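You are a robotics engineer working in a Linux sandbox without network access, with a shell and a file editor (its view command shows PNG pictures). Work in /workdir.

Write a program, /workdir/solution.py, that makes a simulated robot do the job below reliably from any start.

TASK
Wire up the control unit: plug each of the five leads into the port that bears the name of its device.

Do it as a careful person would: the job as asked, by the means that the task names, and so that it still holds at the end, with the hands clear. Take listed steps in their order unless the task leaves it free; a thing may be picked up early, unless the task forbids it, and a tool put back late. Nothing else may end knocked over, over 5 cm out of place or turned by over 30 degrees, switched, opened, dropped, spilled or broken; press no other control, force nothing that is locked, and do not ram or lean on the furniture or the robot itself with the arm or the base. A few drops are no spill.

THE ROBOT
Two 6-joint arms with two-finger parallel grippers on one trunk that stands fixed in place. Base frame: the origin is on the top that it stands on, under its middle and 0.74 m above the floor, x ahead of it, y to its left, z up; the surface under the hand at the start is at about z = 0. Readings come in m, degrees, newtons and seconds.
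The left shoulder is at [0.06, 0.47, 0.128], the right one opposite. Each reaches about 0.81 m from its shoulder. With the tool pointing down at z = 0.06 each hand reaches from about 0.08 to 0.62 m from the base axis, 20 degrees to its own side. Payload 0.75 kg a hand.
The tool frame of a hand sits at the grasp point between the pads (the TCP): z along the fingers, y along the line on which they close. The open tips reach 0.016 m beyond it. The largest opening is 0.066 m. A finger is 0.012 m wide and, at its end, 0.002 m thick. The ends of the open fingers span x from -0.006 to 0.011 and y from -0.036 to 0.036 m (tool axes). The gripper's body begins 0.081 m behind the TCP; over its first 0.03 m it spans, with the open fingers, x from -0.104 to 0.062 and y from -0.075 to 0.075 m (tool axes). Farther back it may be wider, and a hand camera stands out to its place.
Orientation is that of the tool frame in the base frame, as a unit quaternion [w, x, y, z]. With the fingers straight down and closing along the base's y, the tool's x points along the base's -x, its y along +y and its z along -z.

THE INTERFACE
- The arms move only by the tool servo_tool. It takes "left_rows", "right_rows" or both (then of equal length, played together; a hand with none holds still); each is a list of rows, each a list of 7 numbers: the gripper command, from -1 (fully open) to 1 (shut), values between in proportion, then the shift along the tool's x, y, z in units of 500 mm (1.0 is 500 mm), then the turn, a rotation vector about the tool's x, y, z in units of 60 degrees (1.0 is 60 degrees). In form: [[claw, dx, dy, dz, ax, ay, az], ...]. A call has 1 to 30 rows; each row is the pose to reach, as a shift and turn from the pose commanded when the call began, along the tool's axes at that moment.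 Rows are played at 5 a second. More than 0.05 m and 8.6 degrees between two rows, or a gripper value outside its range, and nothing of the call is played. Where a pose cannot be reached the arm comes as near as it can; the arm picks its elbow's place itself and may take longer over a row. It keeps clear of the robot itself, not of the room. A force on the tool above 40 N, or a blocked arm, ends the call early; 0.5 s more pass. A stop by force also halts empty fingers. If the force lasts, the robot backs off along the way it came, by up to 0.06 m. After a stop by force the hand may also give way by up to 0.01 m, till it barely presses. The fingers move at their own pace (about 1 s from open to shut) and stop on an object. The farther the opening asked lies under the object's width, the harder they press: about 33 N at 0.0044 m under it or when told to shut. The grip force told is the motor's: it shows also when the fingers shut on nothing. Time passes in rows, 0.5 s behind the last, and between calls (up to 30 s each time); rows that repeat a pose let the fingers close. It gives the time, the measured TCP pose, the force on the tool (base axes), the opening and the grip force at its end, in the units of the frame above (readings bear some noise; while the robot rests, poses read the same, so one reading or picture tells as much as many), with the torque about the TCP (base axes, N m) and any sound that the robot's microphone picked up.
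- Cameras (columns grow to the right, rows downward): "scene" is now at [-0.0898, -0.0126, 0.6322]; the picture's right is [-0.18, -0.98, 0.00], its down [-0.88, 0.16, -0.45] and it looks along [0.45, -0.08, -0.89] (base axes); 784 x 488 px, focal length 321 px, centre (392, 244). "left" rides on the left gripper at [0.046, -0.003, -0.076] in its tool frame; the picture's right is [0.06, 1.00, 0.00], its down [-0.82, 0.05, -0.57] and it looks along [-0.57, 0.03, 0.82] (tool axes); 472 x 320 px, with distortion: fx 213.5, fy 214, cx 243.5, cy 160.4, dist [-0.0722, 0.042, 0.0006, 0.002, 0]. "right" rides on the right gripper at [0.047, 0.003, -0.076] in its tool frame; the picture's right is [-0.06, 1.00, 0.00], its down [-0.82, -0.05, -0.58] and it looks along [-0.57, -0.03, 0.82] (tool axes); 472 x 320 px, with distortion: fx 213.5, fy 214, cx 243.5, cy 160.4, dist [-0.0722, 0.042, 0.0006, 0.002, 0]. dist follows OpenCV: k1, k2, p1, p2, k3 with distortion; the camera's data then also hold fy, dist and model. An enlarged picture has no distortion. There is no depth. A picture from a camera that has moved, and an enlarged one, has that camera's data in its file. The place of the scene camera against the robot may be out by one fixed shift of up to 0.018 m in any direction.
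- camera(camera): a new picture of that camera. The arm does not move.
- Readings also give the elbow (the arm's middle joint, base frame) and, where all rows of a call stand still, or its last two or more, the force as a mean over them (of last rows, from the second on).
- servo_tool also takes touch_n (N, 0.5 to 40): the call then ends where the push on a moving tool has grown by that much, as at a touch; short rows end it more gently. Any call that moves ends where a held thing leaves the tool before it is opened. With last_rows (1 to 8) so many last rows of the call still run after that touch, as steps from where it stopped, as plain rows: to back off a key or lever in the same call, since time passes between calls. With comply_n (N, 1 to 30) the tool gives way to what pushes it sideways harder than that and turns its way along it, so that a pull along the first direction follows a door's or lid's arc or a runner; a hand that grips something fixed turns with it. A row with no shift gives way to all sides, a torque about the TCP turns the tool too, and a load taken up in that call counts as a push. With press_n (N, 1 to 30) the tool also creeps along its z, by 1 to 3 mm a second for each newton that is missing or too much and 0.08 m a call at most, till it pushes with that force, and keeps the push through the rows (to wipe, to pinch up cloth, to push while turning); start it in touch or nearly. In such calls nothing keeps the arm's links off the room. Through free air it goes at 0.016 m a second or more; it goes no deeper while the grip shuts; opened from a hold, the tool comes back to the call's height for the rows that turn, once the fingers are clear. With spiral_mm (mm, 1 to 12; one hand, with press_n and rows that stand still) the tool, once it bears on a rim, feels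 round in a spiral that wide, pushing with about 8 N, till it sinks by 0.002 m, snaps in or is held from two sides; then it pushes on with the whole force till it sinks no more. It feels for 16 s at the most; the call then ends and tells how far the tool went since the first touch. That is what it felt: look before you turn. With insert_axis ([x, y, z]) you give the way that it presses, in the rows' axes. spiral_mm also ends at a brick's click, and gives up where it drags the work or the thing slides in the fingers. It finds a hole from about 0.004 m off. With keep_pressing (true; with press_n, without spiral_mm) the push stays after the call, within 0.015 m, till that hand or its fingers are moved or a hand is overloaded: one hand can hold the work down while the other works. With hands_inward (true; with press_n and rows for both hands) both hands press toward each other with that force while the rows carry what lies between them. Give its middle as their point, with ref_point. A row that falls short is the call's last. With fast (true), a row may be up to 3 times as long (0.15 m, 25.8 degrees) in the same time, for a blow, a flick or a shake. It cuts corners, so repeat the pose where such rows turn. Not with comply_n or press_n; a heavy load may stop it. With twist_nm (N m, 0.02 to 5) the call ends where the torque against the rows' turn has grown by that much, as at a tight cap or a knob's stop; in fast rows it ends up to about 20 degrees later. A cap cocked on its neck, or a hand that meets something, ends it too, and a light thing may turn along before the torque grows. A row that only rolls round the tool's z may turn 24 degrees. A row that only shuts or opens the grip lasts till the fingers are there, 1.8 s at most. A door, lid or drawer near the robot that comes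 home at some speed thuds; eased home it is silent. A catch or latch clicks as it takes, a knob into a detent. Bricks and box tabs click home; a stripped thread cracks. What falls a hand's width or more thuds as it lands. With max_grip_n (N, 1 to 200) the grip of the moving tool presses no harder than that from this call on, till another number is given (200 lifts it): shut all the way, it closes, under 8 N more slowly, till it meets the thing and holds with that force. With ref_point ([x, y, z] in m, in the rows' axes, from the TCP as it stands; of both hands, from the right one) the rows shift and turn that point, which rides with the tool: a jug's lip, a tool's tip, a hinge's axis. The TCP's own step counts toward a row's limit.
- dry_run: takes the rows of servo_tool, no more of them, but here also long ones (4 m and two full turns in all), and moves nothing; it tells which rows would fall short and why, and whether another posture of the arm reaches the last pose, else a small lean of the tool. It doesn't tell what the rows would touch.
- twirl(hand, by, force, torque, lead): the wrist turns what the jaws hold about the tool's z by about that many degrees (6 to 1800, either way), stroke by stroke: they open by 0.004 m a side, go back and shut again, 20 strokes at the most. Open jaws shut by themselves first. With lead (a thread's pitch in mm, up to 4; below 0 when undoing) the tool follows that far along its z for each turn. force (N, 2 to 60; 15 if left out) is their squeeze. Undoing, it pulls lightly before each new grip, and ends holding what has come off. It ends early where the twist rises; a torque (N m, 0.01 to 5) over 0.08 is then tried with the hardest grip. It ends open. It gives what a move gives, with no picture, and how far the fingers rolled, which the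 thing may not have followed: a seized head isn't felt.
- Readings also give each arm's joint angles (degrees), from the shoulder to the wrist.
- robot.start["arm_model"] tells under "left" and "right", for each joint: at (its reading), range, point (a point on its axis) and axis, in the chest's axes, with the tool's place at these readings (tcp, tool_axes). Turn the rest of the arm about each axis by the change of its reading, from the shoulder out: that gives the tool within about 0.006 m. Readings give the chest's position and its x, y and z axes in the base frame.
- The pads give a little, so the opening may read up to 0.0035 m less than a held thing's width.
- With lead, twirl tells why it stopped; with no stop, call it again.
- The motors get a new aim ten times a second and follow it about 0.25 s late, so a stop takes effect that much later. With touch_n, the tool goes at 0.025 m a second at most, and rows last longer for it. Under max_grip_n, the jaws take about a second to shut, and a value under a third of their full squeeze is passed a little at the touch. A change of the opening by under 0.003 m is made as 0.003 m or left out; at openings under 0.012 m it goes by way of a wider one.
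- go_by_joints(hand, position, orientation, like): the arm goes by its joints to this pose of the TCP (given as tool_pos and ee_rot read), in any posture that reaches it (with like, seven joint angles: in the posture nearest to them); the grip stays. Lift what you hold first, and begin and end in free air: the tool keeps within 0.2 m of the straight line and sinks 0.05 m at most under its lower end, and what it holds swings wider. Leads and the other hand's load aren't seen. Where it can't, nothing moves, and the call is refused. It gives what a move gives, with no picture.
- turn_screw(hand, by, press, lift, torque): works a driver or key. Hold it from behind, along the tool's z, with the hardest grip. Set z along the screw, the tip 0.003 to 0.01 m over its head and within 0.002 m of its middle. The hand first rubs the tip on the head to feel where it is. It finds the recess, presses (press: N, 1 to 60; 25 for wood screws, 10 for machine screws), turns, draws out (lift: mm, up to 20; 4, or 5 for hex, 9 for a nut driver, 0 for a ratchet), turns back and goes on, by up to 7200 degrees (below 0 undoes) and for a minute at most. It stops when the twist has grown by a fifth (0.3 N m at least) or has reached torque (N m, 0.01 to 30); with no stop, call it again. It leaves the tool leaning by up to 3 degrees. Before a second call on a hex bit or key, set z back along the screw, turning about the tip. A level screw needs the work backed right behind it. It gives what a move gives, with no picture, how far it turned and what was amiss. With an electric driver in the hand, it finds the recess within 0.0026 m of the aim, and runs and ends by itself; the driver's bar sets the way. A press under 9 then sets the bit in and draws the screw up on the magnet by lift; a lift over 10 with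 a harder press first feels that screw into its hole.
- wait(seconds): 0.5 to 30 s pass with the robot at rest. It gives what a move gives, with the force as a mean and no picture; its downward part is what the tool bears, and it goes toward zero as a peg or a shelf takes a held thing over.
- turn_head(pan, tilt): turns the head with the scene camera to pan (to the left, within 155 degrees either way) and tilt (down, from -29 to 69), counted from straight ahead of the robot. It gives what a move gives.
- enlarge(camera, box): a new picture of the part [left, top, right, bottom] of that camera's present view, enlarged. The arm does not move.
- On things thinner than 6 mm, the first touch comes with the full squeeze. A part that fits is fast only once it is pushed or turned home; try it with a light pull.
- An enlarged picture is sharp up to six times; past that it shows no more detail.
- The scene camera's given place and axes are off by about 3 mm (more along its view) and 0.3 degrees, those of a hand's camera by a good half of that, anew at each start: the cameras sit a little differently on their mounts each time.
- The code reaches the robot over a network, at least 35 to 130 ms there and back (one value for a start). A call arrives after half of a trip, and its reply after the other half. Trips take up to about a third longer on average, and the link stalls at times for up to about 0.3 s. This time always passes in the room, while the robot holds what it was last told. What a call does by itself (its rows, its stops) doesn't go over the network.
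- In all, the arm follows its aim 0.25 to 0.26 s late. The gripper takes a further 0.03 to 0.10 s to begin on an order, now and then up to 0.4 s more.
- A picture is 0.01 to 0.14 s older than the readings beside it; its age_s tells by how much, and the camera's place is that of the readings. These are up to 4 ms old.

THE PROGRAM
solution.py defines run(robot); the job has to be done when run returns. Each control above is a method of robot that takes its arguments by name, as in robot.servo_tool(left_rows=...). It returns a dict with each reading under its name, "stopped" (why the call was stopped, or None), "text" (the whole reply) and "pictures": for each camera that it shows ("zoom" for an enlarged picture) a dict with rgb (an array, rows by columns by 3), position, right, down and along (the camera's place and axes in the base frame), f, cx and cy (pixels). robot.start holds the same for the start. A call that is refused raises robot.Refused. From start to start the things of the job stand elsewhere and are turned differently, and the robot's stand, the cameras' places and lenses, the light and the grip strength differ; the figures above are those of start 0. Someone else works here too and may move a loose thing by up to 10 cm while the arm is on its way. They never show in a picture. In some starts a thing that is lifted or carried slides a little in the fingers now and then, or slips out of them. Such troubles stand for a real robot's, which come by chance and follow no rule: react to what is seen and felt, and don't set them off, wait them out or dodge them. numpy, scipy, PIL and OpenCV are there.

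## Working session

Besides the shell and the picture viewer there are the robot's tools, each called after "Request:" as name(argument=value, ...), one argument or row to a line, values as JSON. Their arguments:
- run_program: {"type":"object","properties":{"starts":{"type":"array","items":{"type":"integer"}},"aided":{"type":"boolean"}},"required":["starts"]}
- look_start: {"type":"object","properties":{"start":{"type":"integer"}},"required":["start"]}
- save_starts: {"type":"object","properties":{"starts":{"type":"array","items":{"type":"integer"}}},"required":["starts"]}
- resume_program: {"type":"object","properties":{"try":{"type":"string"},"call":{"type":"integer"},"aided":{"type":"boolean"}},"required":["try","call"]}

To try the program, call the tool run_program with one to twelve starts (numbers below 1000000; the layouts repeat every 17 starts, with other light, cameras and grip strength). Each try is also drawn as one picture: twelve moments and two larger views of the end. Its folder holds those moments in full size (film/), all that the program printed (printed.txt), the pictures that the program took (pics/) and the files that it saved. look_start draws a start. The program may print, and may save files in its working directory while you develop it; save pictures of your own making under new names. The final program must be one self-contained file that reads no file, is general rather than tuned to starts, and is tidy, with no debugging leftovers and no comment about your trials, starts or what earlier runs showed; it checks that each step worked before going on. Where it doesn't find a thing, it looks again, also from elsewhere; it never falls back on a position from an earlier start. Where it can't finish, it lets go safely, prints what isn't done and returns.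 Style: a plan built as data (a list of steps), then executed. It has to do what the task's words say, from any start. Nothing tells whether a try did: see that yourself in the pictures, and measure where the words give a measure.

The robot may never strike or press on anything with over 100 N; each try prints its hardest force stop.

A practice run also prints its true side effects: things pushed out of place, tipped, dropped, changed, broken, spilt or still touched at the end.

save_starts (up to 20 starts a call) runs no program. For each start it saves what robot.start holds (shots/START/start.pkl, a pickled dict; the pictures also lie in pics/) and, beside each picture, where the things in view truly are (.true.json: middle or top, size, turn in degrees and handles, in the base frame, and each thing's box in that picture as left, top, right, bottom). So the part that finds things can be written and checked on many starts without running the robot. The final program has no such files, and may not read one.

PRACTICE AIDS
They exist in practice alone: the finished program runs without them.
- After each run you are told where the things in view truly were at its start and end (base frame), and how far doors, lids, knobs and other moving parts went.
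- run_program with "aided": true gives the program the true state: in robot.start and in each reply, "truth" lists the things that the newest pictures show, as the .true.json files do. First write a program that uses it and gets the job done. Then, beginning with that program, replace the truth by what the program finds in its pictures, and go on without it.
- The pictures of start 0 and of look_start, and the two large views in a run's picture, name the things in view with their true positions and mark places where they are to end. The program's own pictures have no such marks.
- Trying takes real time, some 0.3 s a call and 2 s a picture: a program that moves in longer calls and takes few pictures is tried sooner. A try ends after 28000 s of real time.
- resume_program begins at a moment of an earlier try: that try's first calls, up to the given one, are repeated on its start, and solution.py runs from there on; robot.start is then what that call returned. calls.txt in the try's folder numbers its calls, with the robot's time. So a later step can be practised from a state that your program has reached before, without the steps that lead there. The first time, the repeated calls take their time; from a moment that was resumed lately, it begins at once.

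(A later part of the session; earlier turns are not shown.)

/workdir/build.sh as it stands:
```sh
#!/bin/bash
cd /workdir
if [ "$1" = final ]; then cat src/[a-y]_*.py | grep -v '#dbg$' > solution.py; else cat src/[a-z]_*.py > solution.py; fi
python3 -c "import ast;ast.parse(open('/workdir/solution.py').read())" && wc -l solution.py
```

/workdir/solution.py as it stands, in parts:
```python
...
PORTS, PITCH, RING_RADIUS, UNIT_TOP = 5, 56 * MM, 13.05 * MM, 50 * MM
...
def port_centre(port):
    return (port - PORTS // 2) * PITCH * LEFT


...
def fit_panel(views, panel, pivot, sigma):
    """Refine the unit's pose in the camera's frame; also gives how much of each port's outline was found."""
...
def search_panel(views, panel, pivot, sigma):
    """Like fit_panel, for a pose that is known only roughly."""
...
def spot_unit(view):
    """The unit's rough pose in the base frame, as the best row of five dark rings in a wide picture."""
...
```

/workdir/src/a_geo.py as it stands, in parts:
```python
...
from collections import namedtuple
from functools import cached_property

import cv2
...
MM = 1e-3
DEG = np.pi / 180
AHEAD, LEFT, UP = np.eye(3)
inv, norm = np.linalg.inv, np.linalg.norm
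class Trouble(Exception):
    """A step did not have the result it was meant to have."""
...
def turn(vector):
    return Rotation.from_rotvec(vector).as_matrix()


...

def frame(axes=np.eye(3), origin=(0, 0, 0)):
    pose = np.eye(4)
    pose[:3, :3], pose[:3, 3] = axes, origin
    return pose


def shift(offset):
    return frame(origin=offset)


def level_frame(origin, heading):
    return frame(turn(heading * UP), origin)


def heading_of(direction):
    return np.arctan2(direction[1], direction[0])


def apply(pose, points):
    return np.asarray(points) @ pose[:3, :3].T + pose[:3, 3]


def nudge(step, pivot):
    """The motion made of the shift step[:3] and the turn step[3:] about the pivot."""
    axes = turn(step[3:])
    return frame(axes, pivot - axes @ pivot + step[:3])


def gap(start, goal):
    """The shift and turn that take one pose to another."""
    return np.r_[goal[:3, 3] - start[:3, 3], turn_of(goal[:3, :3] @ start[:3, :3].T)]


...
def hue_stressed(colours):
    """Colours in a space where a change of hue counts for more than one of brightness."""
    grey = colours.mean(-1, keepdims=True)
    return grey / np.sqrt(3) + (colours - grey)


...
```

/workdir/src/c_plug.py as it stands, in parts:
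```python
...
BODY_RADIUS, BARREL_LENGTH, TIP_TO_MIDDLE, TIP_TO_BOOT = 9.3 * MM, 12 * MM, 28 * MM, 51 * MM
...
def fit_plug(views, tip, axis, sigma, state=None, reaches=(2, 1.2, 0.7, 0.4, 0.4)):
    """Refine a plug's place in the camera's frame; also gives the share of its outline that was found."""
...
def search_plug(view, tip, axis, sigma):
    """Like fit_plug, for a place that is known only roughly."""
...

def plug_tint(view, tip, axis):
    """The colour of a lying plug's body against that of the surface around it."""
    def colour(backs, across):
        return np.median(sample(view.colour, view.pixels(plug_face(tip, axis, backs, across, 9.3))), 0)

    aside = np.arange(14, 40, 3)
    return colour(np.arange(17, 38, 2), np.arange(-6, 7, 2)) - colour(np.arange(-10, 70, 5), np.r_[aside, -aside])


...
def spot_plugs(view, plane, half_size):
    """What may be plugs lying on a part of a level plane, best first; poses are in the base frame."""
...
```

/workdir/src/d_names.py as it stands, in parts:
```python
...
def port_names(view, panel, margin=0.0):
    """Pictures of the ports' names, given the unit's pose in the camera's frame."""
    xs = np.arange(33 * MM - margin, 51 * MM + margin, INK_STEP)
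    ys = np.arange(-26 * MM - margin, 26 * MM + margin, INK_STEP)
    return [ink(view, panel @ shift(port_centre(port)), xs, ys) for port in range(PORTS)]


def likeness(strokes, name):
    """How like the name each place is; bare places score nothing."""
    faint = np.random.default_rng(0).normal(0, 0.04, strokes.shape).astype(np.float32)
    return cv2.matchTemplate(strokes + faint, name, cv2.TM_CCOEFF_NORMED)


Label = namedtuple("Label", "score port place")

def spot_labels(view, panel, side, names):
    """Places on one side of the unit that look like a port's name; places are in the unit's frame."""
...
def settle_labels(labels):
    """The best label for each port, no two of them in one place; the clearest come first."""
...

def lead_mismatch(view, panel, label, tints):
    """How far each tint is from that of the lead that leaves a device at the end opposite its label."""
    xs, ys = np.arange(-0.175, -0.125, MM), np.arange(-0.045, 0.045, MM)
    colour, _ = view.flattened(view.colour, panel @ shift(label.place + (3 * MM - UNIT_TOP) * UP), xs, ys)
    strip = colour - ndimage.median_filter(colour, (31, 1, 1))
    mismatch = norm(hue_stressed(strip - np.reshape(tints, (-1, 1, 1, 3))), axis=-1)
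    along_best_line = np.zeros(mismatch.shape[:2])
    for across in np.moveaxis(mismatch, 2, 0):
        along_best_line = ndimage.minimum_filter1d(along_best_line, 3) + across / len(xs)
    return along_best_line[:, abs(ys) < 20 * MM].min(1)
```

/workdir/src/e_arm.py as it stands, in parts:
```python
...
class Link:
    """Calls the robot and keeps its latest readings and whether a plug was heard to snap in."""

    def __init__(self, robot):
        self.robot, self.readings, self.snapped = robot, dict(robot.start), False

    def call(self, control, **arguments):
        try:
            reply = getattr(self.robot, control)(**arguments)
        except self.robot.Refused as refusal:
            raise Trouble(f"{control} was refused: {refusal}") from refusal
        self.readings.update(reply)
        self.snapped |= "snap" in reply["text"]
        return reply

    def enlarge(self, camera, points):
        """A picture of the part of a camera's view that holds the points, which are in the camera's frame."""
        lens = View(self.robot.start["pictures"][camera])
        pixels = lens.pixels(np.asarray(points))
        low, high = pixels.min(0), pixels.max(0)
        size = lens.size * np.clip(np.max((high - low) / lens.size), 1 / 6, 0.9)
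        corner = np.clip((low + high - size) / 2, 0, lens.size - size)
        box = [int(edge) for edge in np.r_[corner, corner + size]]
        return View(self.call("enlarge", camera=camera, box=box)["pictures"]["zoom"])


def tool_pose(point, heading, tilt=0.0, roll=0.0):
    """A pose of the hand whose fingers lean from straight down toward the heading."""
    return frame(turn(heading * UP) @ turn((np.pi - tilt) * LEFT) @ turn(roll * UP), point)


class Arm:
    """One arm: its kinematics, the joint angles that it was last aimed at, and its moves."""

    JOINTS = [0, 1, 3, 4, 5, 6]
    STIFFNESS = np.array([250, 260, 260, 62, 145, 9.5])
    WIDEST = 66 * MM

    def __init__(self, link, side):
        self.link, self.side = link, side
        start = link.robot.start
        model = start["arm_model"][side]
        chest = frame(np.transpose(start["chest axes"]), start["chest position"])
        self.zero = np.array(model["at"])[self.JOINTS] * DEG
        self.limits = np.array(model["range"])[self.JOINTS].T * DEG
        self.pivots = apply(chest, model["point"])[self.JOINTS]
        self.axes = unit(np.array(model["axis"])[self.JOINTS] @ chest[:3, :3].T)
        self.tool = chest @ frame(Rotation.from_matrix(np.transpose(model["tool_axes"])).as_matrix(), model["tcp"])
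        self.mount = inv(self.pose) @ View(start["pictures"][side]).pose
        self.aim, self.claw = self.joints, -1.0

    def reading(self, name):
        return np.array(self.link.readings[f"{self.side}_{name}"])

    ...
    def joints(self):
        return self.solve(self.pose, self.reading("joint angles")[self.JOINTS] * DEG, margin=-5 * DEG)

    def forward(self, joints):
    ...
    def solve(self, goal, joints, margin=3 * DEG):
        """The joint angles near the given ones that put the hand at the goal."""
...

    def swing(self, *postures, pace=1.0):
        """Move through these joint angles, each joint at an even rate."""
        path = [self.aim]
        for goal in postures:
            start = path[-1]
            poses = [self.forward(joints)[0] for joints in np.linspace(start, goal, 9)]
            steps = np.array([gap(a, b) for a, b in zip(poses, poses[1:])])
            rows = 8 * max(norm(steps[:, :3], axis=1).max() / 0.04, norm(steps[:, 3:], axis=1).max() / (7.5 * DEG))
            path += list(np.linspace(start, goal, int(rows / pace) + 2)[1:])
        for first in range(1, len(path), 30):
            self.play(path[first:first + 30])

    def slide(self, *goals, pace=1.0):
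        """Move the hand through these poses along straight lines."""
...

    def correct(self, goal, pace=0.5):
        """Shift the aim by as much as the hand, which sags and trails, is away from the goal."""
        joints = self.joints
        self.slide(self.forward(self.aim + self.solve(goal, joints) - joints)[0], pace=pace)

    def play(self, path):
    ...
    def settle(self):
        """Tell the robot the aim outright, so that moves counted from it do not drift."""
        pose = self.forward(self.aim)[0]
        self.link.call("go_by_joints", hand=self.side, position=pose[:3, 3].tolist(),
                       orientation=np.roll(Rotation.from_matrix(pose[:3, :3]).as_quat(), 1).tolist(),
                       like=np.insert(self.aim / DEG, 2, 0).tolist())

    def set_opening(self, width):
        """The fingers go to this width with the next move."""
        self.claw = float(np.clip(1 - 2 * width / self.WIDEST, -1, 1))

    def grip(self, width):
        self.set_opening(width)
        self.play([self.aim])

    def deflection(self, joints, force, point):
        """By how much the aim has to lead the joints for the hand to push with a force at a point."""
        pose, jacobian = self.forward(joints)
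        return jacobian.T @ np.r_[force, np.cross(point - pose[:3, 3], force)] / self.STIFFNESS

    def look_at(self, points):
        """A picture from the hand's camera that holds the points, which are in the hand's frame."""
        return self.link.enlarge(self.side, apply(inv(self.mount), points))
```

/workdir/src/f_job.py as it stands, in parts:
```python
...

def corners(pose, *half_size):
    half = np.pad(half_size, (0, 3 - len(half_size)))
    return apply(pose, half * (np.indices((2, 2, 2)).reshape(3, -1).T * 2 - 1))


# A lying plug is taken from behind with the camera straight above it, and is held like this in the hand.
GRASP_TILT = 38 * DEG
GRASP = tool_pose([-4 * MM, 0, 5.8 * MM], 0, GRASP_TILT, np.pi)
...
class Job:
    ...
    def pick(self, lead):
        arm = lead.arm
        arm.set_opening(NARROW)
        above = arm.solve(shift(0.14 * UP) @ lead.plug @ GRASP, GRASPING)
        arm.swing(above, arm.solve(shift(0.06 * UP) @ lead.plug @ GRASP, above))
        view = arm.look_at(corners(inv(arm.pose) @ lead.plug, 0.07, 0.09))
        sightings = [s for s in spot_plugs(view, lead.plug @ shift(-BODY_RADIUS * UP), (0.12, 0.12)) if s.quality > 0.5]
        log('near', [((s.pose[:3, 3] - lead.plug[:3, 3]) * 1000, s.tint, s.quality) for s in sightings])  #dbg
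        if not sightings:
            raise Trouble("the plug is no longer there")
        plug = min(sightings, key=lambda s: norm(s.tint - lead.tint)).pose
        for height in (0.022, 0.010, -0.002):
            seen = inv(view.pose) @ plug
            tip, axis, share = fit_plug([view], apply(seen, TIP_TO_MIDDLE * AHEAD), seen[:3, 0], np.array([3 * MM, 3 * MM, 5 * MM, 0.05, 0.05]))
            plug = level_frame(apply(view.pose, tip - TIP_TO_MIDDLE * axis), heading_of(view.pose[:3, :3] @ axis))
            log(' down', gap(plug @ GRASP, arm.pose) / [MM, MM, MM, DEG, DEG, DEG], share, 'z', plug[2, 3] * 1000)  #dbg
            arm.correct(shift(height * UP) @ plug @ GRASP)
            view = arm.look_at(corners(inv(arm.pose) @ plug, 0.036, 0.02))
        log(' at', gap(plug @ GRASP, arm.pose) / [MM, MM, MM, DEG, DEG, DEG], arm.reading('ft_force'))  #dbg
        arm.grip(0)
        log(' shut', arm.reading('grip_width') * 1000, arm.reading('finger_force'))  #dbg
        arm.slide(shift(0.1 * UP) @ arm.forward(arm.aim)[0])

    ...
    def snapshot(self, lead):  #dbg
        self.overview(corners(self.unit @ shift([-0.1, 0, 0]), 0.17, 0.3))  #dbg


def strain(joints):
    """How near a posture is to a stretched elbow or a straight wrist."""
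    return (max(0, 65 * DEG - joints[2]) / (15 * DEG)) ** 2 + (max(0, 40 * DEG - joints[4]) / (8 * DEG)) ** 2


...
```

```bash
cd /workdir && python3 - <<'E'
s=open('src/e_arm.py').read()
s=s.replace('''    STIFFNESS = np.array([250, 260, 260, 62, 145, 9.5])
''','''    # The joints are soft: the aim leads each by its sag, by its play in the way it moves, and by load over stiffness.
    SAG = np.array([0, -1.1, -0.48, -0.27, 0, 0]) * DEG
    PLAY = np.array([0.1, 0.8, 0.35, 0.2, 0.21, 0.17]) * DEG
    STIFFNESS = np.array([250, 260, 260, 62, 145, 9.5])
''')
s=s.replace('''        self.aim, self.claw = self.joints, -1.0
''','''        self.aim, self.claw = self.joints, -1.0
        self.offset = np.zeros(3)  # from where the head's camera sees a thing to where this arm reads it
''')
s=s.replace('''        return self.solve(self.pose, self.reading("joint angles")[self.JOINTS] * DEG, margin=-5 * DEG)
''','''        read = self.reading("joint angles")[self.JOINTS] * DEG
        try:
            return self.solve(self.pose, read, margin=-5 * DEG)
        except Trouble:
            return read

    @property
    def holding(self):
        return self.claw == 1 and 12 * MM < self.reading("grip_width") < 24 * MM
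''')
s=s.replace('''    def correct(self, goal, pace=0.5):
        """Shift the aim by as much as the hand, which sags and trails, is away from the goal."""
        joints = self.joints
        self.slide(self.forward(self.aim + self.solve(goal, joints) - joints)[0], pace=pace)
''','''    def correct(self, goal):
        """Shift the aim by as much as the hand is away from the goal, having taken up the joints' play."""
        joints = self.joints
        move = self.solve(goal, joints) - joints
        way = np.clip(move / (0.15 * DEG), -1, 1)
        slack = way * np.maximum(0.8 * self.PLAY - np.sign(way) * (self.aim - joints - self.SAG), 0)
        self.swing(self.aim + slack, self.aim + slack + move, pace=0.5)

    def push(self, goals, force, point):
        """Move the hand through these poses while it pushes with a force at a point."""
        joints, aims = self.joints, []
        for goal in goals:
            before, joints = joints, self.solve(goal, joints)
            pose, jacobian = self.forward(joints)
            load = jacobian.T @ np.r_[force, np.cross(point - pose[:3, 3], force)] / self.STIFFNESS
            way = joints - before + np.linalg.solve(jacobian, np.r_[2 * MM * unit(force), 0, 0, 0])
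            lead = self.SAG + load + self.PLAY * np.tanh(way / (0.3 * DEG))
            aims += [before + lead, joints + lead]
        self.swing(*aims, pace=0.4)

    def relax(self):
        """Stop pushing."""
        self.swing(self.joints + self.SAG)
''')
a=s.index('    def deflection('); b=s.index('    def look_at(')
s=s[:a]+s[b:]
s=s.replace('''    """Calls the robot and keeps its latest readings and whether a plug was heard to snap in."""

    def __init__(self, robot):
        self.robot, self.readings, self.snapped = robot, dict(robot.start), False
''','''    """Calls the robot and keeps its latest readings."""

    def __init__(self, robot):
        self.robot, self.readings = robot, dict(robot.start)
''').replace('''        self.snapped |= "snap" in reply["text"]\n''','')
open('src/e_arm.py','w').write(s)

s=open('src/a_geo.py').read()
s=s.replace('''def gap(start, goal):''','''def corners(pose, *half_size):
    """The corners of a rectangle or box about the origin of a frame."""
    half = np.pad(half_size, (0, 3 - len(half_size)))
    return apply(pose, half * (np.indices((2, 2, 2)).reshape(3, -1).T * 2 - 1))


def gap(start, goal):''').replace("from functools import cached_property\n","")
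s=s.replace('''def frame(axes=''','''def wrapped(angle):
    return (angle + np.pi) % (2 * np.pi) - np.pi


def frame(axes=''')
open('src/a_geo.py','w').write(s)

s=open('src/c_plug.py').read()
s=s.replace('''def plug_tint(''','''def fit_held_plug(views, tip, axis):
    """Like fit_plug, for close views of both ends; the tilt is tried from several sides."""
    sigma = np.array([3 * MM, 3 * MM, 3 * MM, 0.1, 0.1])
    fits = [fit_plug(views, tip, axis, sigma, [0, 0, 0, 0, tilt * DEG], (1, 0.6, 0.4, 0.25, 0.25)) for tilt in (0, -3, 3)]
    return max(fits, key=lambda fit: fit[2])


def fit_standing_plug(view, panel, port):
    """Like fit_plug, for a plug that stands in a port at any depth."""
    tip, axis = apply(panel, port_centre(port) - 8 * MM * UP), -panel[:3, 2]
    sigma = np.array([4 * MM, 0.5 * MM, 0.2 * MM, 0.02, 0.005])
    fits = [fit_plug([view], tip, axis, sigma, [along * MM, 0, 0, 0, 0], (1.2, 0.7, 0.4, 0.4)) for along in (4, 2, 0, -2, -4)]
    return max(fits, key=lambda fit: fit[2])


def plug_tint(''')
open('src/c_plug.py','w').write(s)

s=open('src/d_names.py').read()
s=s.replace('''Label = namedtuple(''','''def recognise_panel(views, guess, pivot, sigma, names):
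    """Like search_panel; as the ports all look alike, their names tell which is which."""
    panel, _ = search_panel(views, guess, pivot, sigma)
    strokes = port_names(views[-1], panel, 2 * MM)

    def agreement(skip):
        return sum(max(likeness(strokes[port], names[port + skip]).max() - 0.5, 0) ** 2
                   for port in range(PORTS) if 0 <= port + skip < PORTS)

    skip = max((0, -1, 1), key=agreement)
    log('  names', [agreement(k) for k in (-1, 0, 1)])  #dbg
    if agreement(skip) < 0.04:
        raise Trouble("the ports' names cannot be read")
    return fit_panel(views, panel @ shift(-skip * PITCH * LEFT), pivot, sigma)


Label = namedtuple(''')
open('src/d_names.py','w').write(s)
E
cat > src/f_bench.py <<'E'
# ---------------------------------------------------------------- the bench

# Postures near which the arms work, as angles of the six joints.
UPRIGHT = np.array([55, 15, 75, 0, 90, 0]) * DEG
GRASPING = np.array([70, 28, 100, -50, 50, -75]) * DEG
PLUGGING = np.array([55, 28, 85, -56, 47, 95]) * DEG
SEATED = 11.2 * MM


class Lead:
    """A lead's port, the tint of its plug, and where that was first and last seen."""

    def __init__(self, port, sighting):
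        self.port, self.tint, self.home, self.last = port, sighting.tint, sighting.pose, sighting
        self.plugged = False

    def claim(self, sighting):
        """How well a sighting suits this lead's plug."""
        unmoved = norm((sighting.pose - self.last.pose)[:3, 3]) < 10 * MM
        return sighting.quality - 0.5 * tint_gap(sighting.tint, self.tint) + 0.1 * unmoved


def tint_gap(a, b):
    return norm(hue_stressed(a - b))


class Bench:
    """The robot and what it has learnt about the things before it; poses are as the head's camera sees them."""

    def __init__(self, robot):
        self.link = Link(robot)
        self.arms = [Arm(self.link, side) for side in ("left", "right")]
        self.head = self.panel = self.names = self.labels = None
        self.leads, self.false_sightings = [], []

    def park(self, arm):
        arm.swing(arm.solve(tool_pose([0.26, np.copysign(0.42, arm.pivots[0, 1]), 0.25], 0), UPRIGHT))
        arm.settle()

    def clear_view(self):
        for arm in self.arms:
            self.park(arm)

    def overview(self, points):
        """A picture from the head's camera that holds the points."""
        view = self.link.enlarge("scene", apply(inv(self.head), points))
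        view.pose = self.head
        return view

    def hover(self, arm, point):
        """Hold a hand's camera high above a point, with the fingers out of its way."""
        arm.set_opening(0)
        heading = heading_of(point - arm.pivots[0]) / 2
        for tilt in (15, 25, 35, 45):
            pose = tool_pose(np.zeros(3), heading, tilt * DEG, np.pi)
            pose[:3, 3] = point * [1, 1, 0] + 0.3 * UP - pose[:3, :3] @ arm.mount[:3, 3]
            if joints := arm.reach(pose, GRASPING):
                return arm.swing(*joints)
        raise Trouble(f"the {arm.side} hand cannot look from there")

    def find_unit(self):
        for pan, tilt in ((0, 55), (25, 50), (-25, 50)):
            self.link.call("turn_head", pan=pan, tilt=tilt)
            view = self.link.enlarge("scene", corners(shift(UP), 2, 2))
            self.head, rough = view.pose, spot_unit(view)
            view = self.overview(corners(rough @ shift(0.015 * AHEAD), 0.06, 0.17))
            guess = inv(self.head) @ rough
            panel, shares = fit_panel([view], guess, guess[:3, 3], np.repeat([10 * MM, 1 * DEG], 3))
            if shares.mean() > 0.6:
                self.head = shift((UNIT_TOP - (self.head @ panel)[2, 3]) * UP) @ self.head
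                self.panel, self.names = panel, port_names(view, panel)
                log('unit', self.unit[:3, 3] * 1000, self.heading / DEG, shares)  #dbg
                return
        raise Trouble("the control unit is not in sight")

    @property
    def heading(self):
        return heading_of((self.head @ self.panel)[:3, 0])

    @property
    def unit(self):
        return level_frame((self.head @ self.panel)[:3, 3], self.heading)

    def on_table(self, ahead, left):
        return self.unit @ shift([ahead, left, -UNIT_TOP])

    def label_views(self):
        """Pictures of the labels on either side, with the unit's pose in each: from the head, then from above."""
        for side in (1, -1):
            yield side, self.overview(corners(shift(0.03 * UP) @ self.on_table(0.05, side * 0.32), 0.05, 0.16)), self.panel
        for side, arm in ((-1, self.arms[1]), (1, self.arms[0])):
            try:
                self.hover(arm, self.on_table(0.04, side * 0.22)[:3, 3])
                in_hand = inv(arm.pose) @ self.unit
                views = [arm.look_at(corners(in_hand, 0.06, 0.3)), arm.look_at(corners(in_hand @ shift([0.02, side * 0.07, 0]), 0.05, 0.11))]
                guess = inv(arm.mount) @ in_hand
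                panel, _ = recognise_panel(views, guess, guess[:3, 3], np.repeat([15 * MM, 3 * DEG], 3), self.names)
                view = arm.look_at(corners(arm.mount @ panel @ shift([0.05, side * 0.32, -0.02]), 0.05, 0.15))
            except Trouble as trouble:
                print(f"No view of the labels from the {arm.side} hand: {trouble}")
                view = None
            self.park(arm)
            if view:
                yield side, view, panel

    def read_labels(self):
        labels = []
        for side, view, panel in self.label_views():
            labels += spot_labels(view, panel, side, self.names)
            self.labels = [label for label in settle_labels(labels) if label.score > 0.72]
            log('labels', [(l.port, l.score, l.place[:2] * 1000) for l in settle_labels(labels)])  #dbg
            if len(self.labels) == PORTS:
                break
        if len(self.labels) < PORTS - 1:
            raise Trouble("too few labels can be read")

    def sightings(self, first):
        """What may be loose plugs, gathered look by look: from the head, then from the hands."""
        areas = [first, (self.on_table(-0.17, 0), (0.17, 0.3)), (self.unit @ shift(0.015 * AHEAD), (0.06, 0.16))]
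        areas += [(self.on_table(ahead, left), (0.15, 0.18)) for ahead in (-0.06, -0.26) for left in (-0.28, 0, 0.28)]
        found = []
        for arm, (plane, half_size) in [(None, area) for area in areas] + list(zip(self.arms, areas[1:2] * 2)):
            if arm:
                self.hover(arm, plane[:3, 3])
                view = arm.look_at(corners(inv(arm.pose) @ shift(arm.offset) @ plane, *half_size))
                view.pose = shift(-arm.offset) @ view.pose
                self.park(arm)
            else:
                view = self.overview(corners(plane, *half_size))
            found, pooled = [], found + spot_plugs(view, plane, half_size)
            for sighting in sorted(pooled, key=lambda sighting: -sighting.quality):
                if all(norm((sighting.pose - other.pose)[:3, 3]) > 17 * MM for other in found + self.false_sightings):
                    found.append(sighting)
            yield found

    def match_leads(self):
        """Tell by the leads' colours which plug belongs to which device; shorter spans are to be wired first."""
        places = {label.port: label.place for label in self.labels}
        views = {side: self.overview(corners(self.on_table(-0.09, side * 0.32), 0.06, 0.17)) for side in (1, -1)}
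        for sightings in self.sightings((self.on_table(-0.15, 0), (0.13, 0.23))):
            sightings = [sighting for sighting in sightings if sighting.quality > 0.55]
            if len(sightings) < PORTS:
                continue
            costs = np.tile([2 * max(0.68 - sighting.quality, 0) for sighting in sightings], (PORTS, 1))
            for port, place in places.items():
                costs[port] += lead_mismatch(views[np.sign(place[1])], self.panel, place, [s.tint for s in sightings])
            ports, chosen = linear_sum_assignment(costs)
            log('match', costs[:, chosen].round(2).tolist(), [(sightings[k].quality, sightings[k].tint) for k in chosen])  #dbg
            if costs[ports, chosen].max() < 0.4:
                leads = [Lead(port, sightings[k]) for port, k in zip(ports, chosen)]
                self.leads = sorted(leads, key=lambda lead: norm(places.get(lead.port, LEFT) - port_centre(lead.port)))
                return
        raise Trouble("not every device's plug is in sight")

    @property
    def loose(self):
        return [lead for lead in self.leads if not lead.plugged]

    def find_plug(self, lead):
        """Look for a lead's plug until it is clearly seen; no sighting can stand for two loose plugs."""
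        best = None
        for sightings in self.sightings((lead.last.pose @ shift(-BODY_RADIUS * UP), (0.12, 0.15))):
            claims = np.array([[other.claim(sighting) for sighting in sightings] for other in self.loose])
            for row, column in zip(*linear_sum_assignment(np.maximum(claims, 0.4), maximize=True)):
                if self.loose[row] is lead and claims[row, column] > 0.4:
                    best = sightings[column]
            if best and lead.claim(best) > 0.6:
                break
        if not best:
            raise Trouble("its plug is not in sight")
        log('plug', best.pose[:3, 3] * 1000, heading_of(best.pose[:3, 0]) / DEG, best.tint, best.quality, 'moved', norm((best.pose - lead.last.pose)[:3, 3]) * 1000)  #dbg
        lead.last = best

    def inspect(self):
        """Check from the head that the plugs are still home."""
        view = self.overview(corners(self.unit @ shift(0.02 * UP), 0.04, 0.14, 0.03))
        _, rings = fit_panel([view], self.panel, self.panel[:3, 3], np.repeat([0.1 * MM, 0.01 * DEG], 3))
        for lead in self.leads:
            tip, _, share = fit_standing_plug(view, self.panel, lead.port)
            log('inspect', lead.port, lead.plugged, apply(inv(self.panel), tip)[2] * 1000, share, rings[lead.port])  #dbg
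            if rings[lead.port] > 0.92:
                lead.plugged = False


E
cat > src/g_wiring.py <<'E'
# ---------------------------------------------------------------- wiring one lead

# The hand's poses in the frame of a lying plug. To be plugged in, it is taken from behind with the camera
# straight above it; one that lies awkwardly is first taken from above and laid down afresh.
GRASP = tool_pose([-4 * MM, 0, 5.8 * MM], 0, 38 * DEG, np.pi)
TOP_GRASPS = [tool_pose([0, 0, 8 * MM], 0, 0, roll) for roll in (np.pi, 0)]
OPENING = 35 * MM
PANEL_SIGMA = np.repeat([8 * MM, 3 * DEG], 3)


def strain(joints):
    """How near a posture is to a stretched elbow or a straight wrist."""
    return (max(0, 65 * DEG - joints[2]) / (15 * DEG)) ** 2 + (max(0, 40 * DEG - joints[4]) / (8 * DEG)) ** 2


def raised(pose, height):
    return shift(height * UP) @ pose


class Wiring:
    """The steps that take one lead's plug from where it lies into its port."""

    def __init__(self, bench, lead):
        self.bench, self.lead = bench, lead
        self.arm = self.heading = None
        self.way = []  # the postures through which the plug was carried, the first being where it can be let go
        self.tip = self.axis = self.panel = None  # the held plug and the unit, in the frame of the hand's camera
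        self.seen_from = None

    # ------------------------------------------------ picking up

    def find(self):
        self.bench.find_plug(self.lead)

    def over_port(self, arm, heading, height):
        """The hand's pose when the plug points down at its port from a height."""
        middle = apply(self.bench.unit, port_centre(self.lead.port)) + arm.offset + (height + TIP_TO_MIDDLE) * UP
        return frame(turn(heading * UP) @ turn(np.pi / 2 * LEFT) @ turn(np.pi * AHEAD), middle) @ GRASP

    def options(self, plug):
        """The arms that can take a plug lying like this into its port, each with its strain and heading there."""
        place = inv(self.bench.unit) @ plug
        if place[0, 3] > -0.05 or abs(heading_of(place[:3, 0])) > 70 * DEG:
            return
        for arm in self.bench.arms:
            grasp = shift(arm.offset) @ plug @ GRASP
            if taking := arm.reach(grasp, GRASPING, raised(grasp, 0.12)):
                for slant in np.arange(-25, 26, 5) * DEG:
                    heading = self.bench.heading + slant
                    if plugging := arm.reach(self.over_port(arm, heading, -0.015), PLUGGING, self.over_port(arm, heading, 0.08)):
                        cost = max(map(strain, taking)) + max(map(strain, plugging)) + (slant / (15 * DEG)) ** 2
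                        if cost < 14:
                            yield cost, arm, heading

    def lay_out(self):
        """See to it that the plug lies so that an arm can plug it in, and choose that arm."""
        if not list(self.options(self.lead.last.pose)):
            self.lay_afresh()
            self.find()
        options = list(self.options(self.lead.last.pose))
        if not options:
            raise Trouble("neither arm can take its plug to the port")
        cost, self.arm, self.heading = min(options, key=lambda option: option[0])
        log('arm', self.arm.side, cost, (self.heading - self.bench.heading) / DEG, self.arm.offset * 1000)  #dbg

    def lay_afresh(self):
        bench, plug = self.bench, self.lead.last.pose
        others = [other.last.pose[:3, 3] for other in bench.loose if other is not self.lead]
        spots = [level_frame(self.lead.home[:3, 3], bench.heading) @ shift([-back, aside, 0])
                 for back in (0, 0.04) for aside in (0, 0.05, -0.05, 0.1, -0.1)]
        spots = [spot for spot in spots if all(norm(spot[:3, 3] - other) > 45 * MM for other in others)]
        for spot in filter(lambda spot: list(self.options(spot)), spots):
            for arm in sorted(bench.arms, key=lambda arm: norm(plug[:3, 3] - arm.pivots[0])):
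                for grasp in TOP_GRASPS:
                    taking, laying = (shift(arm.offset) @ pose @ grasp for pose in (plug, spot))
                    start, end = (arm.reach(pose, UPRIGHT, raised(pose, 0.07)) for pose in (taking, laying))
                    if start and end and abs(start[0][5] - end[0][5]) < 220 * DEG:
                        self.arm = arm
                        self.take(grasp, start[0], 0.07)
                        arm.swing(end[1], pace=0.6)
                        self.way = end
                        self.lead.last = self.lead.last._replace(pose=spot)
                        return self.let_go()
        raise Trouble("neither arm can reach its plug")

    def spot_from_hand(self, expected):
        """The plug's pose as the arm reads it, if the hand's camera finds it near where it is expected."""
        arm, lead = self.arm, self.lead
        view = arm.look_at(corners(inv(arm.pose) @ expected, 0.06, 0.07))
        sightings = [sighting for sighting in spot_plugs(view, raised(expected, -BODY_RADIUS), (0.08, 0.08))
                     if sighting.quality > 0.58 and norm((sighting.pose - expected)[:3, 3]) < 40 * MM]
        log('near', [((s.pose[:3, 3] - expected[:3, 3]) * 1000, s.tint, s.quality) for s in sightings])  #dbg
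        for sighting in sorted(sightings, key=lambda sighting: tint_gap(sighting.tint, lead.last.tint) - sighting.quality):
            rival = min(tint_gap(sighting.tint, other.last.tint) for other in self.bench.loose)
            if tint_gap(sighting.tint, lead.last.tint) < min(rival + 0.08, 0.6) and norm(gap(expected, sighting.pose)[3:]) < 25 * DEG:
                return sighting.pose
        if lead.last.quality < 0.65:
            self.bench.false_sightings.append(lead.last)
        raise Trouble("its plug is not where it was seen")

    def follow(self, plug):
        """The pose of the lying plug after a new look from the hand."""
        arm = self.arm
        view = arm.look_at(corners(inv(arm.pose) @ plug, 0.042, 0.025))
        guess = inv(view.pose) @ plug
        tip, axis, share = search_plug(view, apply(guess, TIP_TO_MIDDLE * AHEAD), guess[:3, 0], np.array([3 * MM, 3 * MM, 4 * MM, 0.05, 0.06]))
        log('  follow', share)  #dbg
        if share < 0.5:
            raise Trouble("its plug went out of sight under the hand")
        return level_frame(apply(view.pose, tip - TIP_TO_MIDDLE * axis), heading_of(view.pose[:3, :3] @ axis))

    def take(self, grasp, posture, lift):
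        """Bring the hand down over the plug by sight, grip it and lift it."""
        arm = self.arm
        plug = shift(arm.offset) @ self.lead.last.pose
        arm.set_opening(OPENING)
        arm.swing(*(arm.solve(raised(plug @ grasp, height), posture) for height in (lift, 0.06)))
        plug = self.follow(self.spot_from_hand(plug))
        for height in np.array([24, 11, -1.5, -1.5, -1.5]) * MM:
            arm.correct(raised(plug @ grasp, height))
            plug = self.follow(plug)
            error = apply(inv(plug), arm.pose[:3, 3]) - grasp[:3, 3]
            log(' down', error * 1000, 'z', plug[2, 3] * 1000, arm.reading('ft_force'))  #dbg
            if error[2] < 1.5 * MM and norm(error[:2]) < 4 * MM:
                break
            if height < 0:
                arm.correct(raised(plug @ grasp, 8 * MM))
        else:
            raise Trouble("the fingers do not get down beside its plug")
        if arm.reading("ft_force")[2] > 6:
            arm.relax()
        if not arm.offset.any():
            arm.offset = (plug - self.lead.last.pose)[:3, 3]
        arm.grip(0)
        log(' shut', arm.reading('grip_width') * 1000, arm.reading('finger_force'), arm.reading('ft_force'))  #dbg
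        self.check_hold()
        self.way = [arm.joints, arm.solve(raised(arm.pose, lift), arm.joints)]
        arm.slide(raised(arm.pose, lift), pace=0.7)
        self.check_hold()

    def check_hold(self):
        if not self.arm.holding:
            raise Trouble("its plug is not in the fingers")

    def pick(self):
        self.take(GRASP, GRASPING, 0.11)

    # ------------------------------------------------ carrying

    def carry(self):
        """Stand the plug up over its port, turning the hand while it hangs so that the lead stays under it."""
        arm = self.arm
        point = self.bench.on_table(-0.14, port_centre(self.lead.port)[1])[:3, 3] + 0.15 * UP
        outward = (point - arm.pivots[0]) * [1, 1, 0]
        point -= max(0, norm(outward) - 0.54) * unit(outward)
        lean = nudge(np.r_[0, 0, 0, 12 * DEG * np.cross(unit(outward), UP)], point)
        hanging = [arm.solve(lean @ tool_pose(point, heading_of(self.lead.last.pose[:3, 0]), 0, np.pi), UPRIGHT - [0, 0, 0, 0, 0, 2]),
                   arm.solve(lean @ tool_pose(point, self.heading), UPRIGHT + [0, 0, 0, 0, 0, 1])]
        high = arm.solve(shift(-0.02 * self.bench.unit[:3, 0]) @ self.over_port(arm, self.heading, 0.075), PLUGGING)
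        arm.swing(*hanging, high)
        self.way += [*hanging, high]
        self.check_hold()
        self.bench.snapshot()  #dbg
        held = inv(GRASP @ arm.mount)
        self.tip, self.axis = apply(held, TIP_TO_MIDDLE * AHEAD), held[:3, 0]
        self.measure_plug(self.wide_view())
        slid = apply(inv(held), self.tip - TIP_TO_MIDDLE * self.axis)
        log(' slid', slid * 1000)  #dbg
        if abs(slid[0]) > 10 * MM or abs(slid[2]) > 6 * MM or self.axis @ held[:3, 0] < np.cos(18 * DEG):
            raise Trouble("its plug has slid too far in the fingers")
        arm.slide(raised(self.over_port(arm, self.heading, 0.025), slid[0]), pace=0.5)
        view = self.wide_view()
        guess = inv(view.pose) @ shift(arm.offset) @ self.bench.unit
        self.panel, _ = recognise_panel([view], guess, self.tip, PANEL_SIGMA, self.bench.names)
        self.seen_from = view.pose
        log(' offset', arm.offset * 1000, (apply(view.pose @ self.panel, port_centre(self.lead.port)) - apply(self.bench.unit, port_centre(self.lead.port))) * 1000, gap(guess, self.panel)[3:] / DEG)  #dbg
        port = port_centre(self.lead.port)
        arm.offset = apply(view.pose @ self.panel, port) - apply(self.bench.unit, port)

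    # ------------------------------------------------ plugging in

    def wide_view(self):
        return self.arm.look_at(corners(inv(GRASP), 0.06, 0.1))

    def measure_plug(self, view):
        """Find anew just how the plug sits in the fingers."""
        arm = self.arm
        tip, axis, _ = search_plug(view, self.tip, self.axis, np.array([6 * MM, 2 * MM, 4 * MM, 0.03, 0.12]))
        ends = [arm.look_at(apply(arm.mount, corners(shift(tip - back * axis), 0.009, 0.009))) for back in (6 * MM, 48 * MM)]
        self.tip, self.axis, share = fit_held_plug(ends, tip, axis)
        log('  held', self.tip * 1000, self.axis[[0, 2]] / DEG, share)  #dbg
        if share < 0.5:
            raise Trouble("its plug cannot be made out in the fingers")

    def look_at_panel(self):
        view = self.wide_view()
        guess = inv(view.pose) @ self.seen_from @ self.panel
        self.panel, shares = fit_panel([view], guess, self.tip, PANEL_SIGMA)
        if shares.sum() < 1.2:
            self.panel, shares = recognise_panel([view], guess, self.tip, PANEL_SIGMA, self.bench.names)
        self.seen_from = view.pose
        self.shares = shares  #dbg
        return view

    def look(self, closely=False):
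        """Look at the plug and its port; a plug that has shifted in the air is measured anew."""
        view = self.look_at_panel()
        tip, axis, share = fit_plug([view], self.tip, self.axis, np.array([3 * MM, 1 * MM, 0.03 * MM, 0.01, 0.001]))
        if closely or (self.miss[2] > 0 and (share < 0.7 or norm(tip - self.tip) > 0.8 * MM)):
            self.measure_plug(view)
        elif self.miss[2] < 0:
            self.tip, self.axis = tip, axis
        log('  tip', self.miss * 1000, 'dir', (self.axis @ self.panel[:3, :3])[:2] / DEG, 'cam', self.tip * 1000, share, 'rings', self.shares.sum(), 'F', self.arm.reading('ft_force'))  #dbg
        self.check_hold()

    @property
    def miss(self):
        """Where the plug's tip is from the middle of its port, in the unit's frame."""
        return apply(inv(self.panel), self.tip) - port_centre(self.lead.port)

    def steered(self, miss, twist=0.0):
        """The hand's pose that has the plug upright, turned about its axis, and its tip at this miss."""
        up = self.panel[:3, 2]
        step = np.r_[self.panel[:3, :3] @ (miss - self.miss), np.cross(up, self.axis) + twist * up]
        return self.arm.pose @ self.arm.mount @ nudge(step, self.tip) @ inv(self.arm.mount)

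    def press(self, force, twist=0.0):
        """Push the plug straight down; twisting it to and fro keeps it from jamming."""
        arm = self.arm
        camera = arm.pose @ arm.mount
        twists = [0, twist, -twist, 0] if twist else [0]
        arm.push([self.steered(self.miss * UP, angle) for angle in twists], -force * (camera @ self.panel)[:3, 2], apply(camera, self.tip))
        log('  press', force, twist / DEG)  #dbg
        self.look()

    def enter(self):
        """Guide the tip into the port by sight; after landing on the rim, try again a little aside."""
        self.look(closely=True)
        self.arm.correct(self.steered(15 * MM * UP))
        self.look()
        for aside in np.array([[0, 0, 0], [0, 0, 0], [1.4, 0, 0], [-1.4, 0, 0], [2.6, 0, 0], [-2.6, 0, 0]]) * MM:
            for height in np.array([9, 5, 2.5, 2.5, 2.5, 2.5]) * MM:
                self.arm.correct(self.steered(aside + height * UP))
                self.look()
                if self.miss[2] < 4 * MM and norm((self.miss - aside)[:2]) < 0.9 * MM:
                    break
            self.arm.correct(self.steered(aside - 3 * MM * UP))
            self.look()
            if self.miss[2] > -1.5 * MM:
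                self.press(5, 3 * DEG)
            if self.miss[2] < -1.5 * MM and norm(self.miss[:2]) < 4 * MM:
                return
            self.arm.correct(self.steered(13 * MM * UP))
            self.look(closely=True)
        raise Trouble("its plug does not find the port")

    def seat(self):
        """Push the plug home and see that it stays there when let go; if not, take a new grip."""
        arm = self.arm
        for _ in range(3):
            for force, twist in VARIANT(self):  #dbg
                was = self.miss[2]
                self.press(force, twist * DEG)
                if max(was, self.miss[2]) < -SEATED:
                    break
            arm.relax()
            arm.grip(OPENING)
            view = self.look_at_panel()
            self.tip, self.axis, share = fit_standing_plug(view, self.panel, self.lead.port)
            log(' stands', self.miss * 1000, share)  #dbg
            if share < 0.45:
                raise Trouble("its plug did not stay in the port")
            if self.miss[2] < -SEATED:
                self.lead.plugged = True
                return
            arm.grip(0)
            self.look()
        raise Trouble("its plug does not go home")

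    # ------------------------------------------------ letting go

    def withdraw(self):
        """Draw the open hand back from the port, low at first so as to pass under the lead."""
        arm = self.arm
        pose, forward = arm.pose, turn(self.heading * UP)[:, 0]
        self.way = []
        arm.slide(*(shift(up * UP - back * forward) @ pose for back, up in ((0.03, 0.012), (0.06, 0.05), (0.09, 0.15))), pace=0.6)
        self.bench.park(arm)

    def let_go(self):
        """End any step safely: lay down a held plug, open the hand and take it away."""
        arm = self.arm
        if arm is None:
            return self.bench.clear_view()
        if arm.holding and self.way:
            if len(self.way) > 2:
                arm.slide(raised(arm.pose, 0.03), pace=0.3)
            arm.swing(*self.way[:0:-1])
            place = arm.forward(self.way[0])[0]
            arm.correct(raised(place, 0.02))
            arm.correct(raised(place, 0.002))
        arm.grip(OPENING)
        if len(self.way) > 2 and self.panel is not None and arm.pose[2, 3] > UNIT_TOP:
            return self.withdraw()
        for height in (0.12, 0.06):
            if arm.reach(raised(arm.pose, height), arm.joints):
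                arm.slide(raised(arm.pose, height), pace=0.6)
                break
        self.way = []
        self.bench.park(arm)


E
cat > src/h_plan.py <<'E'
# ---------------------------------------------------------------- the plan

Task = namedtuple("Task", "name steps recover")
TRIES, ROUNDS = 3, 3


def survey_plan(bench):
    steps = [bench.clear_view, bench.find_unit, bench.read_labels, bench.match_leads]
    return [Task("Finding the unit, the devices and their plugs", steps, bench.clear_view)]


def wiring_plan(bench):
    plan = []
    for lead in bench.loose:
        job = Wiring(bench, lead)
        steps = [job.find, job.lay_out, job.pick, job.carry, job.enter, job.seat, job.withdraw]
        plan.append(Task(f"The lead for {port_name(lead)}", steps, job.let_go))
    return plan + [Task("Checking the plugs", [bench.inspect], bench.clear_view)]


def port_name(lead):
    return f"port {lead.port + 1} from the right"


def succeeds(name, steps):
    try:
        for step in steps:
            log('--', name[:20], step.__name__, NCALL[0], LINK[0].readings['time'])  #dbg
            step()
    except Trouble as trouble:
        print(f"{name}: {trouble}")
        log('TROUBLE', name, trouble)  #dbg
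        return False
    return True


def execute(plan):
    for task in plan:
        for _ in range(TRIES):
            if succeeds(task.name, task.steps):
                break
            any(succeeds(task.name, [task.recover]) for _ in range(TRIES))


def run(robot):
    bench = Bench(robot)
    execute(survey_plan(bench))
    for _ in range(ROUNDS):
        if bench.loose:
            execute(wiring_plan(bench))
    if not bench.leads:
        print("Not done: no lead is plugged in.")
    for lead in bench.loose:
        print(f"Not done: the lead for {port_name(lead)} is not plugged in.")
    bench.snapshot()  #dbg
E
rm src/f_job.py
python3 - <<'E'
s=open('/workdir/src/e_arm.py').read()
s=s.replace('''    def swing(self, *postures''','''    def reach(self, goal, joints, *further):
        """Like solve, for one pose after another; gives no postures if any is out of reach."""
        postures = []
        try:
            for pose in (goal, *further):
                postures.append(joints := self.solve(pose, joints))
        except Trouble:
            return []
        return postures

    def swing(self, *postures''')
open('/workdir/src/e_arm.py','w').write(s)
s=open('/workdir/src/d_names.py').read()
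s=s.replace('def lead_mismatch(view, panel, label, tints)','def lead_mismatch(view, panel, label_place, tints)').replace('shift(label.place + (3','shift(label_place + (3')
open('/workdir/src/d_names.py','w').write(s)
E
cat > src/z_dbg.py <<'E'

import pickle
np.set_printoptions(precision=2, suppress=True, linewidth=250)
def _fmt(a):
    if isinstance(a, np.ndarray) and a.ndim == 0: a = float(a)
    if isinstance(a, (float, np.floating)): return '%.2f' % a
    if isinstance(a, np.ndarray): return '[' + ' '.join(('%.1f' if abs(a).max() > 1.5 else '%.2f') % x for x in a.ravel()) + ']'
    if isinstance(a, (list, tuple)): return '(' + ' '.join(_fmt(x) for x in a) + ')'
    return str(a)
def log(*a):
    with open('log.txt', 'a') as f: f.write(' '.join(_fmt(x) for x in a) + '\n')
NCALL, LINK = [0], [None]
_call, _init = Link.call, Link.__init__
def _counted(self, control, **kw):
    NCALL[0] += 1
    r = _call(self, control, **kw)
    extra = [l for l in r['text'].split('\n') if l.startswith('heard')]
    if extra or r['stopped']: log('   !', NCALL[0], control, extra, r['stopped'])
    return r
def _made(self, robot): _init(self, robot); LINK[0] = self
Link.call, Link.__init__ = _counted, _made
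Bench.snapshot = lambda self: (log('snapshot', NCALL[0] + 1), self.overview(corners(self.unit @ shift([-0.08, 0, 0]), 0.17, 0.3)))
def VARIANT(job):
    k = (job.lead.port + int(job.bench.unit[0, 3] * 1e5)) % 3
    log(' variant', k)
    t = (0, 4, 8)[k]
    return [(8, 0), (12, t), (15, t), (18, t), (21, t), (21, 8), (24, 8)]
E
./build.sh && python3 -m pyflakes solution.py 2>/dev/null; python3 -c "
import pickle
for n in range(17):
    s=pickle.load(open(f'shots/{n}/start.pkl','rb')); print(n,'dist' in s['pictures']['scene'],s['pictures']['scene']['f'],s['head pan, tilt'],end=' | ')"
```

```text
1324 solution.py
0 False 320.7 [-10.1, 63.0] | 1 False 358.2 [-13.2, 57.4] | 2 False 320.1 [-1.6, 56.3] | 3 False 323.0 [12.4, 53.9] | 4 False 301.2 [5.3, 52.0] | 5 False 374.9 [-14.4, 56.7] | 6 False 397.8 [8.1, 56.2] | 7 False 328.5 [-3.1, 56.4] | 8 False 401.8 [-7.8, 61.8] | 9 False 324.9 [1.8, 55.0] | 10 False 391.4 [-2.4, 50.9] | 11 False 298.7 [4.7, 54.6] | 12 False 340.9 [4.4, 52.5] | 13 False 375.5 [0.1, 59.7] | 14 False 330.8 [7.6, 50.8] | 15 False 299.6 [-2.2, 49.9] | 16 False 403.2 [-12.2, 55.6] | 
```

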